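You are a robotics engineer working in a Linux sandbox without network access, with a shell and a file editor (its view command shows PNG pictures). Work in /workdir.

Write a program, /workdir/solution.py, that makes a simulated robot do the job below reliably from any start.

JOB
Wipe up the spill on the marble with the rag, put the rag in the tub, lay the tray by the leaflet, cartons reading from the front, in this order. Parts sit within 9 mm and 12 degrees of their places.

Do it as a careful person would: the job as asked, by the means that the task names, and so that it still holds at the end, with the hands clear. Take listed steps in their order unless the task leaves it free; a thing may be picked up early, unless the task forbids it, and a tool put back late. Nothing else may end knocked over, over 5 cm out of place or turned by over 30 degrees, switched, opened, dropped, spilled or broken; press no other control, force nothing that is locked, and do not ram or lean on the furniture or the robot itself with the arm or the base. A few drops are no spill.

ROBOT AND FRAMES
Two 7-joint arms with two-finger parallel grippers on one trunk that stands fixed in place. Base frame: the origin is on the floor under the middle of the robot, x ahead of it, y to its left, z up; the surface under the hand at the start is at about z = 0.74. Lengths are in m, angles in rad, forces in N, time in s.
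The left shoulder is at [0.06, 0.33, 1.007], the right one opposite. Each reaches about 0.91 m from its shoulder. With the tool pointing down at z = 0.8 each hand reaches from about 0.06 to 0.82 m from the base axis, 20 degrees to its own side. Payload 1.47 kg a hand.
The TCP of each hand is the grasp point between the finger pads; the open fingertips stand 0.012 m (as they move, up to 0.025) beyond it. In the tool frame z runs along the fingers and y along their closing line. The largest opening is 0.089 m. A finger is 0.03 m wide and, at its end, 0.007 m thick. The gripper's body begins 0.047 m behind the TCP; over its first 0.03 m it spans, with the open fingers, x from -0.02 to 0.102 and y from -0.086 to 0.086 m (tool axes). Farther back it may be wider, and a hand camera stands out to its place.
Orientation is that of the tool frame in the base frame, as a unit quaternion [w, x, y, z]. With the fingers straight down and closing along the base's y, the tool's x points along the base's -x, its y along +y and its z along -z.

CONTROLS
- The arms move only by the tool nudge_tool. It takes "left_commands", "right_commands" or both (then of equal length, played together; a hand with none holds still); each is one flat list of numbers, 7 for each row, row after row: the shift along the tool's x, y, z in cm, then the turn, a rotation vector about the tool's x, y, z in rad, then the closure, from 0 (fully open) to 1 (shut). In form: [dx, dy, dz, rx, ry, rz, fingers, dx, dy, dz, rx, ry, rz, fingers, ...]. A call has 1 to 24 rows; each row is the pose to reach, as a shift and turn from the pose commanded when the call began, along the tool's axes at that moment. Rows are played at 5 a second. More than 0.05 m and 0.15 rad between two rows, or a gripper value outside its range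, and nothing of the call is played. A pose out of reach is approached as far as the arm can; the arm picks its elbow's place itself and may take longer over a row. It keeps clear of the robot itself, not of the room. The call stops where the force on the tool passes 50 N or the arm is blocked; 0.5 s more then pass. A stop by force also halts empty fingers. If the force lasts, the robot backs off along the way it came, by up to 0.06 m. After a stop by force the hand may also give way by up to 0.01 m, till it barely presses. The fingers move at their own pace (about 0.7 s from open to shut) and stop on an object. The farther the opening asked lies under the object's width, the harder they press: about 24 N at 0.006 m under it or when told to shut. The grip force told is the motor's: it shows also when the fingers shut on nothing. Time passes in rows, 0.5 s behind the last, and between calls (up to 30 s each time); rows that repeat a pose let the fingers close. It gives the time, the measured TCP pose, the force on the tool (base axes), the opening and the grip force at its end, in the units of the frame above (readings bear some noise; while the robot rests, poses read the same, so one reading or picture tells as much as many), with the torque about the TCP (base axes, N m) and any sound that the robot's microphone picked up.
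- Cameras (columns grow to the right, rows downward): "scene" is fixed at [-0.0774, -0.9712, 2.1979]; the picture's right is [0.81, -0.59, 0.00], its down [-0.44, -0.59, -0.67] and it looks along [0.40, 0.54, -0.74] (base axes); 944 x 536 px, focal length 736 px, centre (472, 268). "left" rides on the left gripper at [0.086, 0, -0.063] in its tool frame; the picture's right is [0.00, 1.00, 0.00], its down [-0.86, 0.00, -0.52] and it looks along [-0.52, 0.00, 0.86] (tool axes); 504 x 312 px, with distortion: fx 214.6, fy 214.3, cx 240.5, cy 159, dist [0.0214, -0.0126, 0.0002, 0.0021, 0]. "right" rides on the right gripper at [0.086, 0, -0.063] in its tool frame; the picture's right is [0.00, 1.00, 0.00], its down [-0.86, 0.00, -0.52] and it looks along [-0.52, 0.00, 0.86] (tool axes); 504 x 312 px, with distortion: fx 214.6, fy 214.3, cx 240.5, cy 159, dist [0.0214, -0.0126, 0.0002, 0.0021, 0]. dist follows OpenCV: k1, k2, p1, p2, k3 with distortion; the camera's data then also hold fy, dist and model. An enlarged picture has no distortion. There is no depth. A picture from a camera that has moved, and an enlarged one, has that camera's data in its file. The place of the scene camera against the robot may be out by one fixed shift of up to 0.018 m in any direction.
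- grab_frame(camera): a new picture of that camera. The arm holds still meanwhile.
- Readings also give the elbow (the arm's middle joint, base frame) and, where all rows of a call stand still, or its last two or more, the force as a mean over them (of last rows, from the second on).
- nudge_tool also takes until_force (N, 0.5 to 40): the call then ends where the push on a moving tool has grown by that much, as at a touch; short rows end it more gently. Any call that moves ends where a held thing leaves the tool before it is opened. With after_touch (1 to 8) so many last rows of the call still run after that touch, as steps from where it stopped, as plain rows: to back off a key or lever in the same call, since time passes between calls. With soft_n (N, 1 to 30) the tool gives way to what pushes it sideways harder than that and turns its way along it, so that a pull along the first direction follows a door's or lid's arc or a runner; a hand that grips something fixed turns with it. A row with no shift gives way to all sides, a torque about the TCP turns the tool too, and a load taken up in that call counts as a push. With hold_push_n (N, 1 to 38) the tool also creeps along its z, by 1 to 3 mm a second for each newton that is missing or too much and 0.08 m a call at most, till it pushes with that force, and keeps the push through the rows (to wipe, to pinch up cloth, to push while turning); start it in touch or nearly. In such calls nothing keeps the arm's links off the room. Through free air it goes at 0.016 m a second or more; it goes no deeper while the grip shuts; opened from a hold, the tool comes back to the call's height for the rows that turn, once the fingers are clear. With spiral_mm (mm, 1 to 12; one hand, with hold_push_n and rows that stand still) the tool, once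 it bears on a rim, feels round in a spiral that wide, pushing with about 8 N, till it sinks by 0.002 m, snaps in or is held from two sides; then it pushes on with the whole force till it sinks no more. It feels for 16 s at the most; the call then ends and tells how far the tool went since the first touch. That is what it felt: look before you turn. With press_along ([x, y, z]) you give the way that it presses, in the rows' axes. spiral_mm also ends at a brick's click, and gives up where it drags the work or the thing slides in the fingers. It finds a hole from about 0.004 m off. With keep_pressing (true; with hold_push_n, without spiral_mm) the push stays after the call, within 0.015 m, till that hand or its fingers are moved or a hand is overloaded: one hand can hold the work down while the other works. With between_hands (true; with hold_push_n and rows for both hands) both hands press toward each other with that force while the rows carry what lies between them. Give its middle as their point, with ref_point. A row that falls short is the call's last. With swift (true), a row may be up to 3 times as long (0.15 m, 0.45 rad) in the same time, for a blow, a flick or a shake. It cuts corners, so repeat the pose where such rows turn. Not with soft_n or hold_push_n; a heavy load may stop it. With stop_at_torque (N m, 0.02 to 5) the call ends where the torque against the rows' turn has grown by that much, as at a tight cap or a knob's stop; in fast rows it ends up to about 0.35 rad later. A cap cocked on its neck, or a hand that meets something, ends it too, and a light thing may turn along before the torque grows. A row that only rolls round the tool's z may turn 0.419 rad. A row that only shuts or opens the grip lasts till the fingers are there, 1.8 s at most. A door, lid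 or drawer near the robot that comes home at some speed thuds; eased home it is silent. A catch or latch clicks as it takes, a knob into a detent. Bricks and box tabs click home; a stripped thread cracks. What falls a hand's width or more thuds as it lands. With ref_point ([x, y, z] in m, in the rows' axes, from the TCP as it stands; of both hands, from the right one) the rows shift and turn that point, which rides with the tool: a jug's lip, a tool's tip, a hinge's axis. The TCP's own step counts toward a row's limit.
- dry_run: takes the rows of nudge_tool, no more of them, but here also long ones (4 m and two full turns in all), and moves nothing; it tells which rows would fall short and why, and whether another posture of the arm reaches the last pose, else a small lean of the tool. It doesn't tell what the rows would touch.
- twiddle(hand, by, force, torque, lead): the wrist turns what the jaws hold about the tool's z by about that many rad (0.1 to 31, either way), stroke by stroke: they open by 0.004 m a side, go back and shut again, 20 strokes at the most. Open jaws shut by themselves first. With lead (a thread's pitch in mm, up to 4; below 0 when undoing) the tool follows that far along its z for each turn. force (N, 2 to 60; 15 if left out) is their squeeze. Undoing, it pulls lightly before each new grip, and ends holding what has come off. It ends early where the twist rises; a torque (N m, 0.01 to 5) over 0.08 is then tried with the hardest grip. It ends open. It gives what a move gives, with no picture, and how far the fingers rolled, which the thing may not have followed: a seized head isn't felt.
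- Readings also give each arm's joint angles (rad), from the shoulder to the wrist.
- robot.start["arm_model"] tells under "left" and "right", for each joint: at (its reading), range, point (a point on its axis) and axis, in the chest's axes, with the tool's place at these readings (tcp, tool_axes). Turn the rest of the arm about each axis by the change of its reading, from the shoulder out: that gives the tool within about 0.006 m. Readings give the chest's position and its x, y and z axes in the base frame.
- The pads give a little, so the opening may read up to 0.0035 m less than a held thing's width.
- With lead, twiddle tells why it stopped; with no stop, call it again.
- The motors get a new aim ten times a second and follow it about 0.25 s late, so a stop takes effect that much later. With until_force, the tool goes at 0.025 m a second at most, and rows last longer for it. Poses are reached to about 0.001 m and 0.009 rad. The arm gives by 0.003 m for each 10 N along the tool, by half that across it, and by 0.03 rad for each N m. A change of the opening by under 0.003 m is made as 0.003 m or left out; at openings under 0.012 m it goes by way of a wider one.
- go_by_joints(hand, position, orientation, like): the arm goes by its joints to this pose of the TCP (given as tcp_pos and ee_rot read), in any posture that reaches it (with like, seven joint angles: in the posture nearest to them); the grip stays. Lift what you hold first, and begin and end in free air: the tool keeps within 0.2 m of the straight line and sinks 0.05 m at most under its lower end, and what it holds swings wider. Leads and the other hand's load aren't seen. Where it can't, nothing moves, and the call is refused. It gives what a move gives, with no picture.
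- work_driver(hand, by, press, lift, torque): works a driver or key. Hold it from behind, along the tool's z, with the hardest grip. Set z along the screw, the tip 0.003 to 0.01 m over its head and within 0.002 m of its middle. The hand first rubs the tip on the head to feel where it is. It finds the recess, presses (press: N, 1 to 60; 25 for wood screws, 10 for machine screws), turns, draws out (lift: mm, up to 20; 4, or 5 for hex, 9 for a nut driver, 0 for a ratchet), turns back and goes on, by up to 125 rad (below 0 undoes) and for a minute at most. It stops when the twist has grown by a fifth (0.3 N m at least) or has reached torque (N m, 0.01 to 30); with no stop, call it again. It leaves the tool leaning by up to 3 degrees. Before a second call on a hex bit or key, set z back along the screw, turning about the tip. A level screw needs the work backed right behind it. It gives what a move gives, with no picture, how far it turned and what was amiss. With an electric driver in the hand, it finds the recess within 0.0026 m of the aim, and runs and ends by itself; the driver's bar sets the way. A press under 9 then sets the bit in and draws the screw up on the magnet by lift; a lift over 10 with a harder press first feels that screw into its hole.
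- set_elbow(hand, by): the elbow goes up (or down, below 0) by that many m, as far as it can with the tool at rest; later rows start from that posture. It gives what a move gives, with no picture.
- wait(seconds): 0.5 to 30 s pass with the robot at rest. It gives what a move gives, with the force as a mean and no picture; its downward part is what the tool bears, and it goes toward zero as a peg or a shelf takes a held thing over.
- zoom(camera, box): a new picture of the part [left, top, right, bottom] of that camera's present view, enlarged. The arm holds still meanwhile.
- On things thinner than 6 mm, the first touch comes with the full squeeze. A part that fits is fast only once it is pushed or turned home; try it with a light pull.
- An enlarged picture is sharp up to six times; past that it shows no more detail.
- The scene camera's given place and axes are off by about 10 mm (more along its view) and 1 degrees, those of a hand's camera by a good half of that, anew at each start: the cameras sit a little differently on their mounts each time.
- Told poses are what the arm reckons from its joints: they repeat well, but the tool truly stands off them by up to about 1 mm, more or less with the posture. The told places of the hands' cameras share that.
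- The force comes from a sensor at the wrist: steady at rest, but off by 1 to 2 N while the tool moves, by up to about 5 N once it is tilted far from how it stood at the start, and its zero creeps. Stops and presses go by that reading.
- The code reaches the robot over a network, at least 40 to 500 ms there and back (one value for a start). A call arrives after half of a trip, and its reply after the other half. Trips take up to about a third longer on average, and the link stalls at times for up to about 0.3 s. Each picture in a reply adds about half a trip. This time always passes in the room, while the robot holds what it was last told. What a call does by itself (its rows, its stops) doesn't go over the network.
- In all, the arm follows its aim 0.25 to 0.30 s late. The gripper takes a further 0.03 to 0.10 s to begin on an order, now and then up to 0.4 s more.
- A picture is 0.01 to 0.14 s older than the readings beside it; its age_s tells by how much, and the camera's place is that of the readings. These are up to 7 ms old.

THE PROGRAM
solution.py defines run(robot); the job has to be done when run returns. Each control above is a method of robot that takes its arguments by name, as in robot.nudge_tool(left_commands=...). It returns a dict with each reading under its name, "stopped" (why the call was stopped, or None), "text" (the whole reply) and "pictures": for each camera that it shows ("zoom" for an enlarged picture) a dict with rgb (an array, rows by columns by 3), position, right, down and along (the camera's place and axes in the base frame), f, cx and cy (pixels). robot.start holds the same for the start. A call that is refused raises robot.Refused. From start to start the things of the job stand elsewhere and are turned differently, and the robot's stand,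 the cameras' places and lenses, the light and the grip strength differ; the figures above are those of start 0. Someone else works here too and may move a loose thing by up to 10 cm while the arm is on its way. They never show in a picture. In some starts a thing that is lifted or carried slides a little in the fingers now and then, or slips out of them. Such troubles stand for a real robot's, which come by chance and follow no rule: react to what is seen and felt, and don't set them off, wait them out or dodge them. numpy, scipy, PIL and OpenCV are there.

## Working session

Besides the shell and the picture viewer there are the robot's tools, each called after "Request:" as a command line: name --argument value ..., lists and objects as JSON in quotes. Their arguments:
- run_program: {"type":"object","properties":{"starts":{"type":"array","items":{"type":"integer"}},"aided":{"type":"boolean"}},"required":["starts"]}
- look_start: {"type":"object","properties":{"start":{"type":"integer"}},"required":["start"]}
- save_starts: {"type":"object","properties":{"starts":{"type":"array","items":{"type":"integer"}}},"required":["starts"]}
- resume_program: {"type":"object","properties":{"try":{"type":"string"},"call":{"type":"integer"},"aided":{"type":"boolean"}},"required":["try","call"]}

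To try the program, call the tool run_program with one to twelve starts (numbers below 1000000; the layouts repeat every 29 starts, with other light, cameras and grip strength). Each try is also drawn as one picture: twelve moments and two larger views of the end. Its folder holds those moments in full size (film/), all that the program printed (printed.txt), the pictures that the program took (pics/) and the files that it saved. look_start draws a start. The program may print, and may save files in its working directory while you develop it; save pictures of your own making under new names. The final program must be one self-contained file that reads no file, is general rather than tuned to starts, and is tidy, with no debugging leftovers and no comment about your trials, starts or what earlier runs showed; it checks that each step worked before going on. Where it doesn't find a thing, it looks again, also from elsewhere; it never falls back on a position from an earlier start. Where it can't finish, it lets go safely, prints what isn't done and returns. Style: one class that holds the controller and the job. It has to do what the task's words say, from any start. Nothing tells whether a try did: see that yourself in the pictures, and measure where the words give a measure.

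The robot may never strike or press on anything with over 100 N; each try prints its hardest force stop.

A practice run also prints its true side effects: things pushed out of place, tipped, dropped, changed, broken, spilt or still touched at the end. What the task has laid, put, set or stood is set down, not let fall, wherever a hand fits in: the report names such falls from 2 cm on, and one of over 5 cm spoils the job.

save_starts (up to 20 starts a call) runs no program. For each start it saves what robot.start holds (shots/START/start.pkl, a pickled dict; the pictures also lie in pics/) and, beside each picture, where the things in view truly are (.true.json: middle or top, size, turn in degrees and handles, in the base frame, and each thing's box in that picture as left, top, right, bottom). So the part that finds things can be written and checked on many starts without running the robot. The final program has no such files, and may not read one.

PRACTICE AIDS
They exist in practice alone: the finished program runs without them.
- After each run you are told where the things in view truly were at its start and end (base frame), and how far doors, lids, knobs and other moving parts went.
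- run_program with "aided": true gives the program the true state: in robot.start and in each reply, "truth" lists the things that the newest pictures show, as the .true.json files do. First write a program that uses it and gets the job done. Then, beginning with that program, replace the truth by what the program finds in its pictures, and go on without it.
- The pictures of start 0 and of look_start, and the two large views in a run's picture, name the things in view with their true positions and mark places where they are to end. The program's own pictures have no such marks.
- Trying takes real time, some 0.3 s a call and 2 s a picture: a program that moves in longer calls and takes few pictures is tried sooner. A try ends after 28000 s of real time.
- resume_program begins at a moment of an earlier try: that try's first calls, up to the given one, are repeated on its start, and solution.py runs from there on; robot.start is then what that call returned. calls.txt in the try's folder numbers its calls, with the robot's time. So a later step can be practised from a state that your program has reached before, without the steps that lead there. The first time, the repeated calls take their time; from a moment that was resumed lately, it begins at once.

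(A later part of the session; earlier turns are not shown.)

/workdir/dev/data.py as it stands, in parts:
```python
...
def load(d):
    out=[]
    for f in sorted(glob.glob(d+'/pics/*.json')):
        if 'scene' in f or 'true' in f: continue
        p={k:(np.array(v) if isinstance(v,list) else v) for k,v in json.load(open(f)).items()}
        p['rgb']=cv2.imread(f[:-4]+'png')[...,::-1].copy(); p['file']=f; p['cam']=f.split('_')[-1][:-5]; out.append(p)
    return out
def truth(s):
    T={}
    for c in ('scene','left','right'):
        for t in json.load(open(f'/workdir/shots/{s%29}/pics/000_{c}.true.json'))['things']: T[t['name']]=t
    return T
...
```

View /workdir/tmp/a.png

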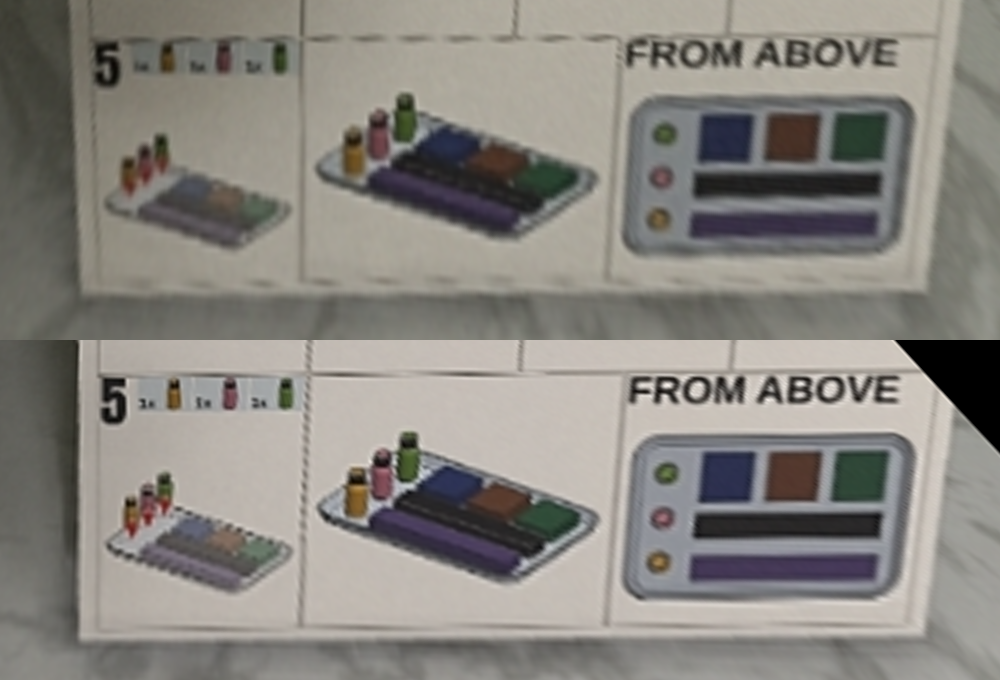

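```bash
cd /workdir && ls && cat dev/base.py && cat dev/cal.py && cat dev/data.py
```

```text
dev
pics
runs
shots
solution.py
start0
tmp
import numpy as np, pickle, cv2, os
from scipy.spatial.transform import Rotation as Rot

def rot_of(q): return Rot.from_quat([q[1],q[2],q[3],q[0]]).as_matrix()
def quat_of(R):
    x,y,z,w = Rot.from_matrix(R).as_quat(); return [w,x,y,z]
DOWN = np.diag([-1.,1.,-1.])
def rz(a): return Rot.from_rotvec([0,0,a]).as_matrix()
def tool(yaw=0., tilt=0.):
    # tilt about the tool's y
    return rz(yaw) @ DOWN @ Rot.from_rotvec([0,tilt,0]).as_matrix()

class Dev:
    def __init__(s, robot):
        s.r = robot; s.st = dict(robot.start); s.grip = {'left':0.,'right':0.}; s.log=[]
    def upd(s, r):
        s.st.update(r); return r
    def pose(s,h): return np.array(s.st[h+'_tcp_pos']), rot_of(s.st[h+'_ee_rot'])
    def rows(s,h,poses,grips=None,**kw):
        p0,R0 = s.pose(h); out=[]
        for i,(p,R) in enumerate(poses):
            out += list(R0.T@(p-p0)*100)+list(Rot.from_matrix(R0.T@R).as_rotvec())+[s.grip[h] if grips is None else grips[i]]
        if grips is not None: s.grip[h]=grips[-1]
        return s.upd(s.r.nudge_tool(**{h+'_commands':[float(x) for x in out]},**kw))
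    def move(s,h,p,R=None,step=0.04,turn=0.12,**kw):
        p=np.array(p,float)
        for _ in range(8):
            p0,R0=s.pose(h)
            if R is None: R=R0
            w=Rot.from_matrix(R@R0.T).as_rotvec()
            n=max(1,int(np.ceil(max(np.linalg.norm(p-p0)/step,np.linalg.norm(w)/turn))))
            ps=[(p0+(p-p0)*k/n, Rot.from_rotvec(w*k/n).as_matrix()@R0) for k in range(1,min(n,24)+1)]
            r=s.rows(h,ps,**kw)
            if n<=24 or r['stopped']: break
        return r
    def jaw(s,h,g,**kw):
        return s.rows(h,[s.pose(h)],[g],**kw)
    def go(s,h,p,R,**kw):
        return s.upd(s.r.go_by_joints(hand=h,position=[float(x) for x in p],orientation=[float(x) for x in quat_of(R)],**kw))
    def keep(s,pic,h,tag):
        d=dict(pic); d['tag']=tag; d['truth']=s.st.get('truth')
        if h in('left','right'): d['tcp']=s.pose(h); d['hand']=h
        s.log.append(d); return d
    def snap(s,c,tag=''):
        r=s.upd(s.r.grab_frame(camera=c)); return s.keep(r['pictures'][c],c,tag)
    def zoom(s,c,box,tag=''):
        r=s.upd(s.r.zoom(camera=c,box=[int(b) for b in box])); return s.keep(r['pictures']['zoom'],c,tag)
    def truth(s,name):
        for t in s.st['truth']:
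            if t['name']==name: return t
    def show(s,h,tag=''):
        st=s.st
        print(tag,'t',st['time_s'],'stop',st['stopped'],'p',st[h+'_tcp_pos'],'F',st[h+'_wrist_force'],'open',st[h+'_opening'],'gf',st[h+'_finger_force'],'q',st[h+'_joint angles'])
    def dump(s): pickle.dump(s.log,open('log.pkl','wb'))

def back(pic,uv,z):
    uv=np.atleast_2d(np.array(uv,float))
    if 'dist' in pic:
        K=np.array([[pic['f'],0,pic['cx']],[0,pic['fy'],pic['cy']],[0,0,1]])
        n=cv2.undistortPoints(uv[:,None],K,np.array(pic['dist']))[:,0]
    else: n=(uv-[pic['cx'],pic['cy']])/pic['f']
    d=n[:,:1]*pic['right']+n[:,1:]*pic['down']+pic['along']
    return pic['position']+d*((z-pic['position'][2])/d[:,2:])
def proj(pic,P):
    P=np.atleast_2d(P)-pic['position']; z=P@pic['along']
    x=P@pic['right']/z; y=P@pic['down']/z
    if 'dist' in pic:
        k1,k2,p1,p2,k3=pic['dist']; r=x*x+y*y; g=1+k1*r+k2*r*r+k3*r**3
        x,y=x*g+2*p1*x*y+p2*(r+2*x*x), y*g+p1*(r+2*y*y)+2*p2*x*y
    return np.stack([pic['cx']+pic['f']*x,pic['cy']+pic.get('fy',pic['f'])*y],-1)
import numpy as np, cv2, pickle, sys, time
from scipy.spatial.transform import Rotation as Rot
from scipy.optimize import least_squares
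sys.path.insert(0,'/workdir/dev')
from base import proj, back
def fix(pic,m):
    A=np.array([pic['right'],pic['down'],pic['along']]).T
    B=A@Rot.from_rotvec(m[3:6]).as_matrix()
    return dict(pic,position=pic['position']+A@m[:3],right=B[:,0],down=B[:,1],along=B[:,2])
def veins(pic):
    im=cv2.GaussianBlur(pic['rgb'].astype(np.float32),(0,0),0.8)+1
    wb=im/np.median(im[:200].reshape(-1,3),0)
    g=wb.mean(2); chroma=(wb.max(2)-wb.min(2))/g
    ok=(chroma<0.12)&(g>0.4)&(pic['rgb'].max(2)<250)
    ok=cv2.erode(ok.astype(np.uint8),np.ones((7,7),np.uint8),borderValue=0).astype(np.float32)
    return np.log(g),ok
def calibrate(pics,centre,verbose=True):
    step=0.0015; n=440
    xs=centre[0]+(np.arange(n)-n/2)*step; ys=centre[1]+(np.arange(n)-n/2)*step
    G=np.stack(np.broadcast_arrays(xs[:,None],ys[None,:],0.74),-1)
    V=[veins(p) for p in pics]; m=np.zeros(7)
    for reach in (26,6,3):
        flat=[]
        for p,(g,ok) in zip(pics,V):
            uv=proj(fix(p,m),G.reshape(-1,3)).reshape(n,n,2).astype(np.float32)
            a=cv2.remap(g,uv,None,cv2.INTER_LINEAR); w=cv2.remap(ok,uv,None,cv2.INTER_LINEAR)
            sm=lambda s: cv2.GaussianBlur(a*w,(0,0),s)/(cv2.GaussianBlur(w,(0,0),s)+1e-4)
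            flat.append((np.clip(sm(1.2)-sm(5),-0.06,0.06)*w,w))
        pairs=[]; r=18
        for i in range(len(pics)):
            for j in range(i):
                (a,wa),(b,wb)=flat[i],flat[j]; P=[];Q=[]
                for u in range(r+reach,n-r-reach,14):
                    for v in range(r+reach,n-r-reach,14):
                        s=np.s_[u-r:u+r+1,v-r:v+r+1]
                        if wa[s].mean()<0.97 or wb[s].mean()<0.9 or a[s].std()<0.006: continue
                        c=cv2.matchTemplate(b[u-r-reach:u+r+reach+1,v-r-reach:v+r+reach+1],a[s],cv2.TM_CCOEFF_NORMED)
                        k,l=np.unravel_index(c.argmax(),c.shape)
                        if c[k,l]<0.75 or min(k,l)==0 or max(k,l)==2*reach: continue
                        dk=0.5*(c[k-1,l]-c[k+1,l])/(c[k-1,l]-2*c[k,l]+c[k+1,l]); dl=0.5*(c[k,l-1]-c[k,l+1])/(c[k,l-1]-2*c[k,l]+c[k,l+1])
                        P.append(G[u,v]); Q.append(G[u,v]+np.array([k+dk-reach,l+dl-reach,0])*step)
                if P: pairs.append((i,j,proj(fix(pics[i],m),np.array(P)),proj(fix(pics[j],m),np.array(Q))))
        def res(x):
            f=[fix(p,x) for p in pics]
            return np.concatenate([(back(f[i],a,0.74+x[6])-back(f[j],b,0.74+x[6]))[:,:2].ravel()*1000 for i,j,a,b in pairs]+[x[:3]/0.01,x[3:6]/0.02,x[6:]/DZ])
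        s=least_squares(res,m,loss='soft_l1',f_scale=0.5,x_scale=0.01)
        s=least_squares(res,s.x,loss='cauchy',f_scale=0.5,x_scale=0.01); m=s.x
        if verbose: print(reach,[len(p[2]) for p in pairs],'med',np.median(abs(s.fun)).round(2),(m[:3]*1000).round(1),np.degrees(m[3:6]).round(2),(m[6]*1000).round(1))
    return m
DZ=1e-5
if __name__=='__main__':
    for s in (30,41,52,63):
        L=pickle.load(open(f'runs/010_start{s}/log.pkl','rb'))
        for h,y in (('left',0.33),('right',-0.25)):
            t=time.time(); print(s,h)
            DZ=1e-5; calibrate([p for p in L if p['hand']==h],(0.55,y))
            DZ=1e-2; m=calibrate([p for p in L if p['hand']==h],(0.55,y),False); print('   free z',(m[:3]*1000).round(1),np.degrees(m[3:6]).round(2),(m[6]*1000).round(1),time.time()-t)
import numpy as np, cv2, json, glob, pickle, sys, os
sys.path.insert(0,'/workdir/dev')
import cal
def load(d):
    out=[]
    for f in sorted(glob.glob(d+'/pics/*.json')):
        if 'scene' in f or 'true' in f: continue
        p={k:(np.array(v) if isinstance(v,list) else v) for k,v in json.load(open(f)).items()}
        p['rgb']=cv2.imread(f[:-4]+'png')[...,::-1].copy(); p['file']=f; p['cam']=f.split('_')[-1][:-5]; out.append(p)
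    return out
def truth(s):
    T={}
    for c in ('scene','left','right'):
        for t in json.load(open(f'/workdir/shots/{s%29}/pics/000_{c}.true.json'))['things']: T[t['name']]=t
    return T
if __name__=='__main__':
    D=[]
    for d in sorted(glob.glob('runs/010_start*')+glob.glob('runs/011_start*')):
        s=int(d.split('start')[1]); P=load(d); T=truth(s)
        for h in ('left','right'):
            Q=[p for p in P if p['cam']==h]
            n=3 if '010' in d else 4
            print(d,h,end=' ')
            m=cal.calibrate(Q[1:1+n],(0.5,0.25 if h=='left' else -0.2),False); print((m[:3]*1000).round(1),np.degrees(m[3:6]).round(2))
            if h=='left': Q+=[p for p in P if p['cam']=='zoom'][:2]
            for p in Q: D.append(dict(cal.fix(p,m),T=T,start=s,raw=p,mount=m[:6],hand=h))
    pickle.dump(D,open('tmp/D.pkl','wb'))
```

```bash
cd /workdir && cat dev/e6.py && cat dev/e7.py && ls runs && ls dev tmp && cat tmp/mont.py
```

```text
import time
CAM=np.array([0.086,0,-0.063])
def fk(model,chest,q):
    R=np.eye(3); t=np.zeros(3)
    for at,pt,ax,a in zip(model['at'],model['point'],model['axis'],q):
        r=Rot.from_rotvec(np.array(ax)/np.linalg.norm(ax)*(a-at)).as_matrix(); pt=np.array(pt)
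        t=t+R@(pt-r@pt); R=R@r
    return chest+R@model['tcp']+t, R@np.array(model['tool_axes']).T
def like(d,h,p,R,yaw):
    from scipy.optimize import least_squares
    m=d.r.start['arm_model'][h]; chest=np.array(d.st['chest position']); sg=1 if h=='left' else -1
    az=np.arctan2(p[1]-0.33*sg,p[0]-0.06); psi=(yaw-az)%(2*np.pi)
    q0=np.array([-sg*az,0.3,0,1.6,0,1.1,sg*(psi-np.pi)])
    def f(q):
        a,b=fk(m,chest,q); return np.r_[a-p,0.3*Rot.from_matrix(b@R.T).as_rotvec(),0.02*q[2]]
    s=least_squares(f,q0); return s.x,s.cost
def run(robot):
    d=Dev(robot); t0=time.time()
    for h,y in (('left',0.33),('right',-0.25)):
        for k,(C,yaw,lean) in enumerate((([0.62,y,1.2],np.pi,0.45),([0.55,y,1.05],np.pi/2,0.3),([0.55,y,1.05],1.5*np.pi,0.3))):
            R=tool(yaw,lean); p=np.array(C)-R@CAM
            q,c=like(d,h,p,R,yaw)
            try: d.go(h,p,R,like=[float(x) for x in q])
            except robot.Refused as e: print('refused',e)
            print(h,k,d.st['time_s'],np.round(q,2),d.st[h+'_joint angles'], '%.0f'%(time.time()-t0))
            d.snap(h,'survey%d'%k)
        R=tool(np.pi); p=np.array([0.35,0.45*np.sign(y),1.05]); q,c=like(d,h,p,R,np.pi)
        if h=='left': d.go(h,p,R,like=[float(x) for x in q])
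    d.dump()
import time
CAM=np.array([0.086,0,-0.063])
def fk(model,chest,q):
    R=np.eye(3); t=np.zeros(3)
    for at,pt,ax,a in zip(model['at'],model['point'],model['axis'],q):
        r=Rot.from_rotvec(np.array(ax)/np.linalg.norm(ax)*(a-at)).as_matrix(); pt=np.array(pt)
        t=t+R@(pt-r@pt); R=R@r
    return chest+R@model['tcp']+t, R@np.array(model['tool_axes']).T
def like(d,h,p,R,yaw):
    from scipy.optimize import least_squares
    m=d.r.start['arm_model'][h]; chest=np.array(d.st['chest position']); sg=1 if h=='left' else -1
    az=np.arctan2(p[1]-0.33*sg,p[0]-0.06); psi=(yaw-az)%(2*np.pi)
    q0=np.array([-sg*az,0.3,0,1.6,0,1.1,sg*(psi-np.pi)])
    def f(q):
        a,b=fk(m,chest,q); return np.r_[a-p,0.3*Rot.from_matrix(b@R.T).as_rotvec(),0.02*q[2]]
    s=least_squares(f,q0); return s.x,s.cost

def run(robot):
    d=Dev(robot); t0=time.time()
    def view(h,C,yaw,lean,tag):
        R=tool(yaw,lean); p=np.array(C)-R@CAM
        q,c=like(d,h,p,R,yaw)
        try: d.go(h,p,R,like=[float(x) for x in q])
        except robot.Refused as e: print('refused',e)
        if tag: return d.snap(h,tag)
    def zoomat(h,p,P,r,tag):
        u,v=proj(p,np.array(P))[0]; k=p['f']*r/((np.array(P)-p['position'])@p['along'])
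        d.zoom(h,[max(0,u-k*1.6),max(0,v-k),min(504,u+k*1.6),min(312,v+k)],tag)
    T={t['name']:t for t in robot.start['truth']}
    for h,y in (('right',-0.2),('left',0.25)):
        view(h,[0.45,y,1.06],np.pi/2,0.3,'survey')
        view(h,[0.46,y,1.12],np.pi,0.3,'survey')
        view(h,[0.45,y,1.06],1.5*np.pi,0.3,'survey')
        p=view(h,[0.70,y,1.2],np.pi,0.55,'survey')
        if h=='right': view(h,[0.40,-0.5,1.1],np.pi,0,None)
    for n in ('soap carton','sewing kit carton','shower cap carton','comb carton'):
        c=T[n]['centre']
        p=view(h,[c[0],c[1],0.98],np.pi,0.4,'close')
        if n[:2] in ('so','co'): zoomat(h,p,c,0.05 if n[0]=='s' else 0.08,'zoom '+n)
    L=d.truth('leaflet')
    for q in d.log:
        for t in q['truth']:
            if t['name']=='leaflet': L=t
    if L:
        a=np.radians(L['yaw']); c=np.array(L['centre']); ex=np.array([np.cos(a),np.sin(a),0]); ey=np.array([-np.sin(a),np.cos(a),0])
        P=c+0.135*ex-0.06*ey; P[2]=0.79
        p=view(h,P-0.2*ey+[0,0,0.2],a+np.pi/2+0.05,-0.25,'leaf'); zoomat(h,p,P,0.06,'zoom leaf')
    d.dump()
003_start9
004_start6
005_start6
006_start10
007_start10
008_start10
009_start3
010_start30
010_start41
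010_start52
010_start63
011_start0
011_start14
011_start16
011_start19
011_start2
011_start21
011_start24
011_start8
dev:
base.py
cal.py
data.py
e1.py
e2.py
e3.py
e4.py
e5.py
e6.py
e7.py

tmp:
D.pkl
a.png
leaf_all.png
leaf_all.py
m0.png
m12.png
m18.png
m24.png
m6.png
mont.py
plan.py
stats.py
stats2.py
truth.txt
import cv2,numpy as np,glob,sys
fs=sys.argv[3:]; cols=int(sys.argv[1]); w=int(sys.argv[2])
ims=[]
for f in fs:
    im=cv2.imread(f); h=int(w*0.62); k=min(w/im.shape[1],h/im.shape[0])
    im=cv2.resize(im,None,fx=k,fy=k,interpolation=cv2.INTER_AREA if k<1 else cv2.INTER_CUBIC)
    t=np.zeros((h,w,3),np.uint8); t[:im.shape[0],:im.shape[1]]=im[:h,:w]
    cv2.putText(t,f.split('/')[-1][:-4],(4,16),0,0.5,(0,255,255),1); ims.append(t)
while len(ims)%cols: ims.append(ims[0]*0)
cv2.imwrite('/workdir/tmp/a.png',np.vstack([np.hstack(ims[i:i+cols]) for i in range(0,len(ims),cols)]))
```

View /workdir/start0/pics/000_scene.png

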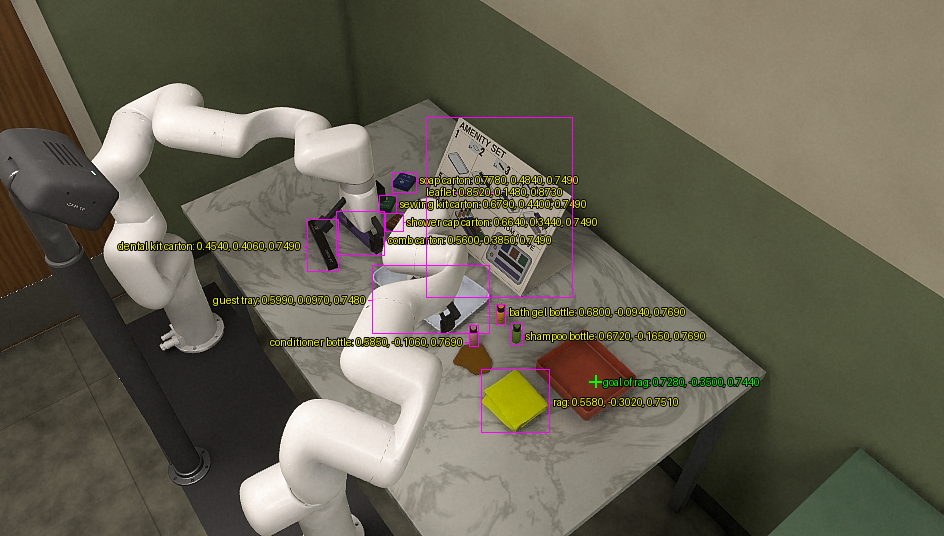

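```bash
cd /workdir && ls runs/011_start0/pics | grep png && python tmp/mont.py 3 520 $(ls runs/011_start0/pics/*.png | grep -v scene | tail -n +3 | head -15) && cat shots/0/pics/000_scene.true.json | python -c "
import json,sys
for t in json.load(sys.stdin)['things']: print(t)"
```

```text
000_left.png
000_right.png
000_scene.png
003_right.png
005_right.png
008_right.png
010_right.png
014_left.png
017_left.png
019_left.png
022_left.png
024_left.png
025_zoom.png
028_left.png
030_left.png
032_left.png
034_zoom.png
036_left.png
038_zoom.png
{'name': 'rag', 'centre': [0.558, -0.302, 0.751], 'corners': [[0.494, -0.254, 0.743], [0.504, -0.361, 0.751], [0.605, -0.36, 0.751], [0.612, -0.241, 0.746]], 'top_z': 0.764, 'own_corners': [[0.521, -0.237, 0.743], [0.513, -0.254, 0.745], [0.494, -0.254, 0.743], [0.511, -0.241, 0.758]], 'lies_open': 0.3, 'box': [481, 369, 549, 432]}
{'name': 'tub', 'top': [0.728, -0.35, 0.744], 'size': [0.174, 0.154], 'yaw': -90.0}
{'name': 'guest tray', 'centre': [0.599, 0.097, 0.748], 'size': [0.284, 0.178, 0.016], 'yaw': -80.0, 'tilt': 0, 'foot_top_z': [0.74, 0.756], 'box': [372, 265, 489, 333]}
{'name': 'dental kit carton', 'centre': [0.454, 0.406, 0.749], 'size': [0.19, 0.028, 0.018], 'yaw': -102.0, 'tilt': 0, 'foot_top_z': [0.74, 0.758], 'box': [307, 219, 338, 271]}
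{'name': 'comb carton', 'centre': [0.56, 0.385, 0.749], 'size': [0.19, 0.028, 0.018], 'yaw': -86.0, 'tilt': 0, 'foot_top_z': [0.74, 0.758], 'box': [336, 211, 384, 255]}
{'name': 'soap carton', 'centre': [0.778, 0.484, 0.749], 'size': [0.052, 0.053, 0.018], 'yaw': 116.0, 'tilt': 0, 'foot_top_z': [0.74, 0.758], 'box': [392, 172, 416, 192]}
{'name': 'shower cap carton', 'centre': [0.664, 0.344, 0.749], 'size': [0.052, 0.053, 0.018], 'yaw': -73.0, 'tilt': 0, 'foot_top_z': [0.74, 0.758], 'box': [385, 213, 403, 231]}
{'name': 'sewing kit carton', 'centre': [0.679, 0.44, 0.749], 'size': [0.052, 0.053, 0.018], 'yaw': -52.0, 'tilt': 0, 'foot_top_z': [0.74, 0.758], 'box': [379, 195, 396, 213]}
{'name': 'shampoo bottle', 'centre': [0.672, -0.165, 0.769], 'size': [0.023, 0.023, 0.058], 'yaw': -137.0, 'tilt': 0, 'foot_top_z': [0.74, 0.798], 'box': [511, 323, 522, 344]}
{'name': 'conditioner bottle', 'centre': [0.585, -0.106, 0.769], 'size': [0.023, 0.023, 0.058], 'yaw': -84.0, 'tilt': 0, 'foot_top_z': [0.74, 0.798], 'box': [469, 325, 478, 346]}
{'name': 'bath gel bottle', 'centre': [0.68, -0.094, 0.769], 'size': [0.023, 0.023, 0.058], 'yaw': 9.0, 'tilt': 0, 'foot_top_z': [0.74, 0.798], 'box': [496, 304, 505, 324]}
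{'name': 'leaflet', 'centre': [0.852, 0.148, 0.873], 'size': [0.42, 0.193, 0.265], 'yaw': -87.0, 'tilt': 0, 'foot_top_z': [0.74, 1.005], 'box': [426, 117, 572, 297]}
```

View /workdir/tmp/a.png

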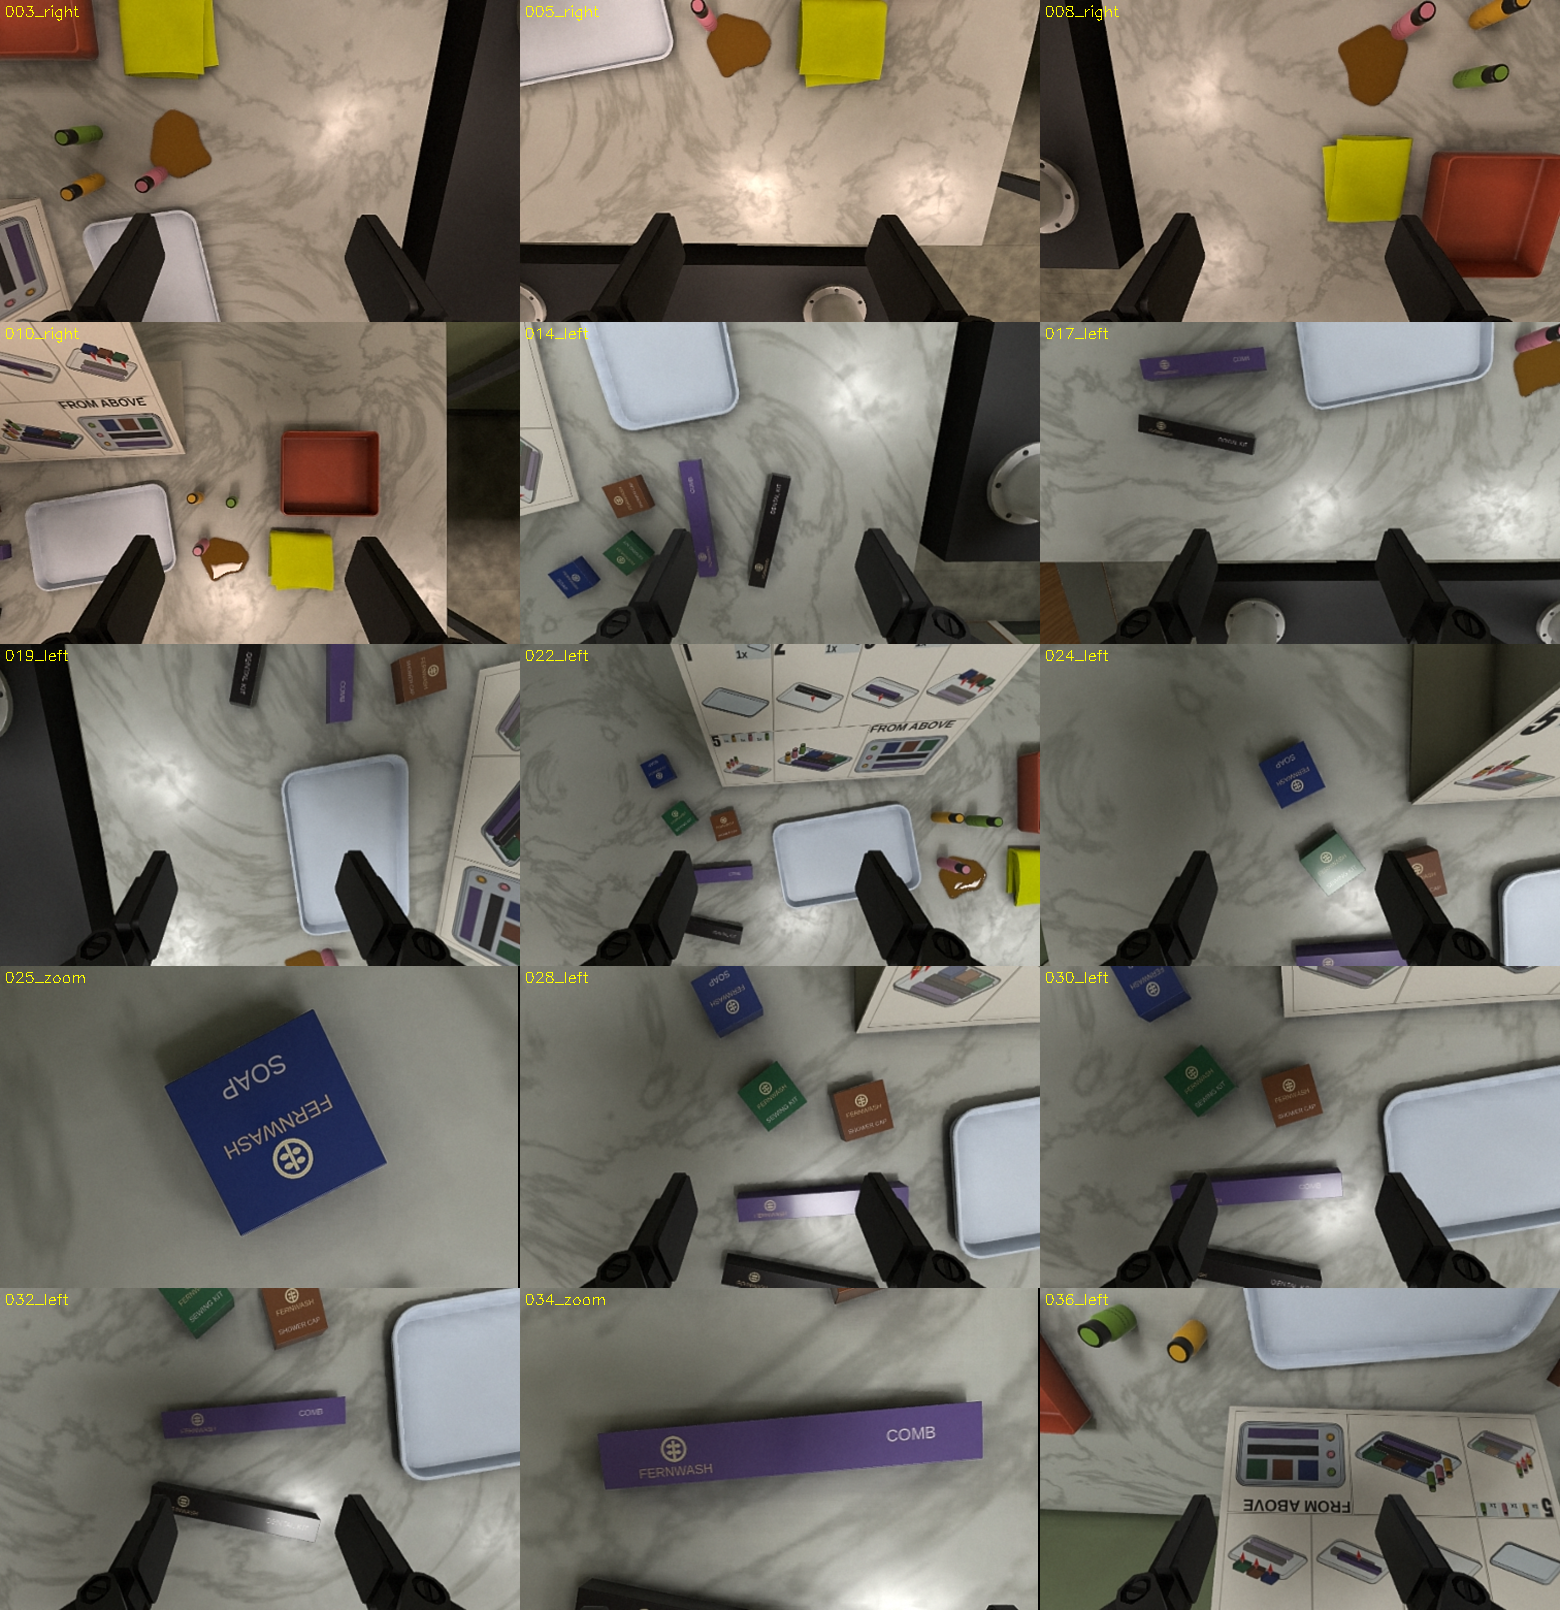

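```bash
cd /workdir && cat > tmp/lay.py <<'E'
import sys; sys.path.insert(0,'dev')
import numpy as np, cv2
from data import truth
col={'guest tray':(230,210,200),'dental kit carton':(20,20,20),'comb carton':(160,60,110),'soap carton':(200,60,20),'shower cap carton':(40,80,140),'sewing kit carton':(60,130,20),'shampoo bottle':(40,200,120),'conditioner bottle':(170,130,240),'bath gel bottle':(20,160,240),'leaflet':(150,150,150),'tub':(30,50,190)}
ims=[]
for s in range(29):
    T=truth(s); im=np.full((200,380,3),255,np.uint8)
    px=lambda p:(int((0.7-p[1])*300),int((1.0-p[0])*300))
    for n,t in T.items():
        if n=='rag':
            cv2.fillPoly(im,[np.array([px(c) for c in t['corners']])],(0,230,230)); c=t['centre']; cv2.circle(im,px([c[0]-0.003,c[1]+0.15]),13,(20,90,150),1); continue
        if n not in col: continue
        c=np.array(t.get('centre',t.get('top')))[:2]; a=np.radians(t['yaw']); ex=np.array([np.cos(a),np.sin(a)]); ey=np.array([-ex[1],ex[0]])
        P=[c+i*ex*t['size'][0]/2+j*ey*t['size'][1]/2 for i,j in((1,1),(1,-1),(-1,-1),(-1,1))]
        cv2.fillPoly(im,[np.array([px(p) for p in P])],col[n])
        if 'tray' in n or 'carton' in n: cv2.line(im,px(c),px(c+ey*0.03),(0,0,255),1)
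    cv2.putText(im,'%d  tray %d'%(s,T['guest tray']['yaw']),(3,14),0,0.45,(0,0,0),1); cv2.rectangle(im,(0,0),(379,199),(0,0,0),1); ims.append(im)
ims.append(ims[0]*0+255)
cv2.imwrite('tmp/a.png',np.vstack([np.hstack(ims[i:i+5]) for i in range(0,30,5)]))
E
python tmp/lay.py
```

```text
(no output)
```

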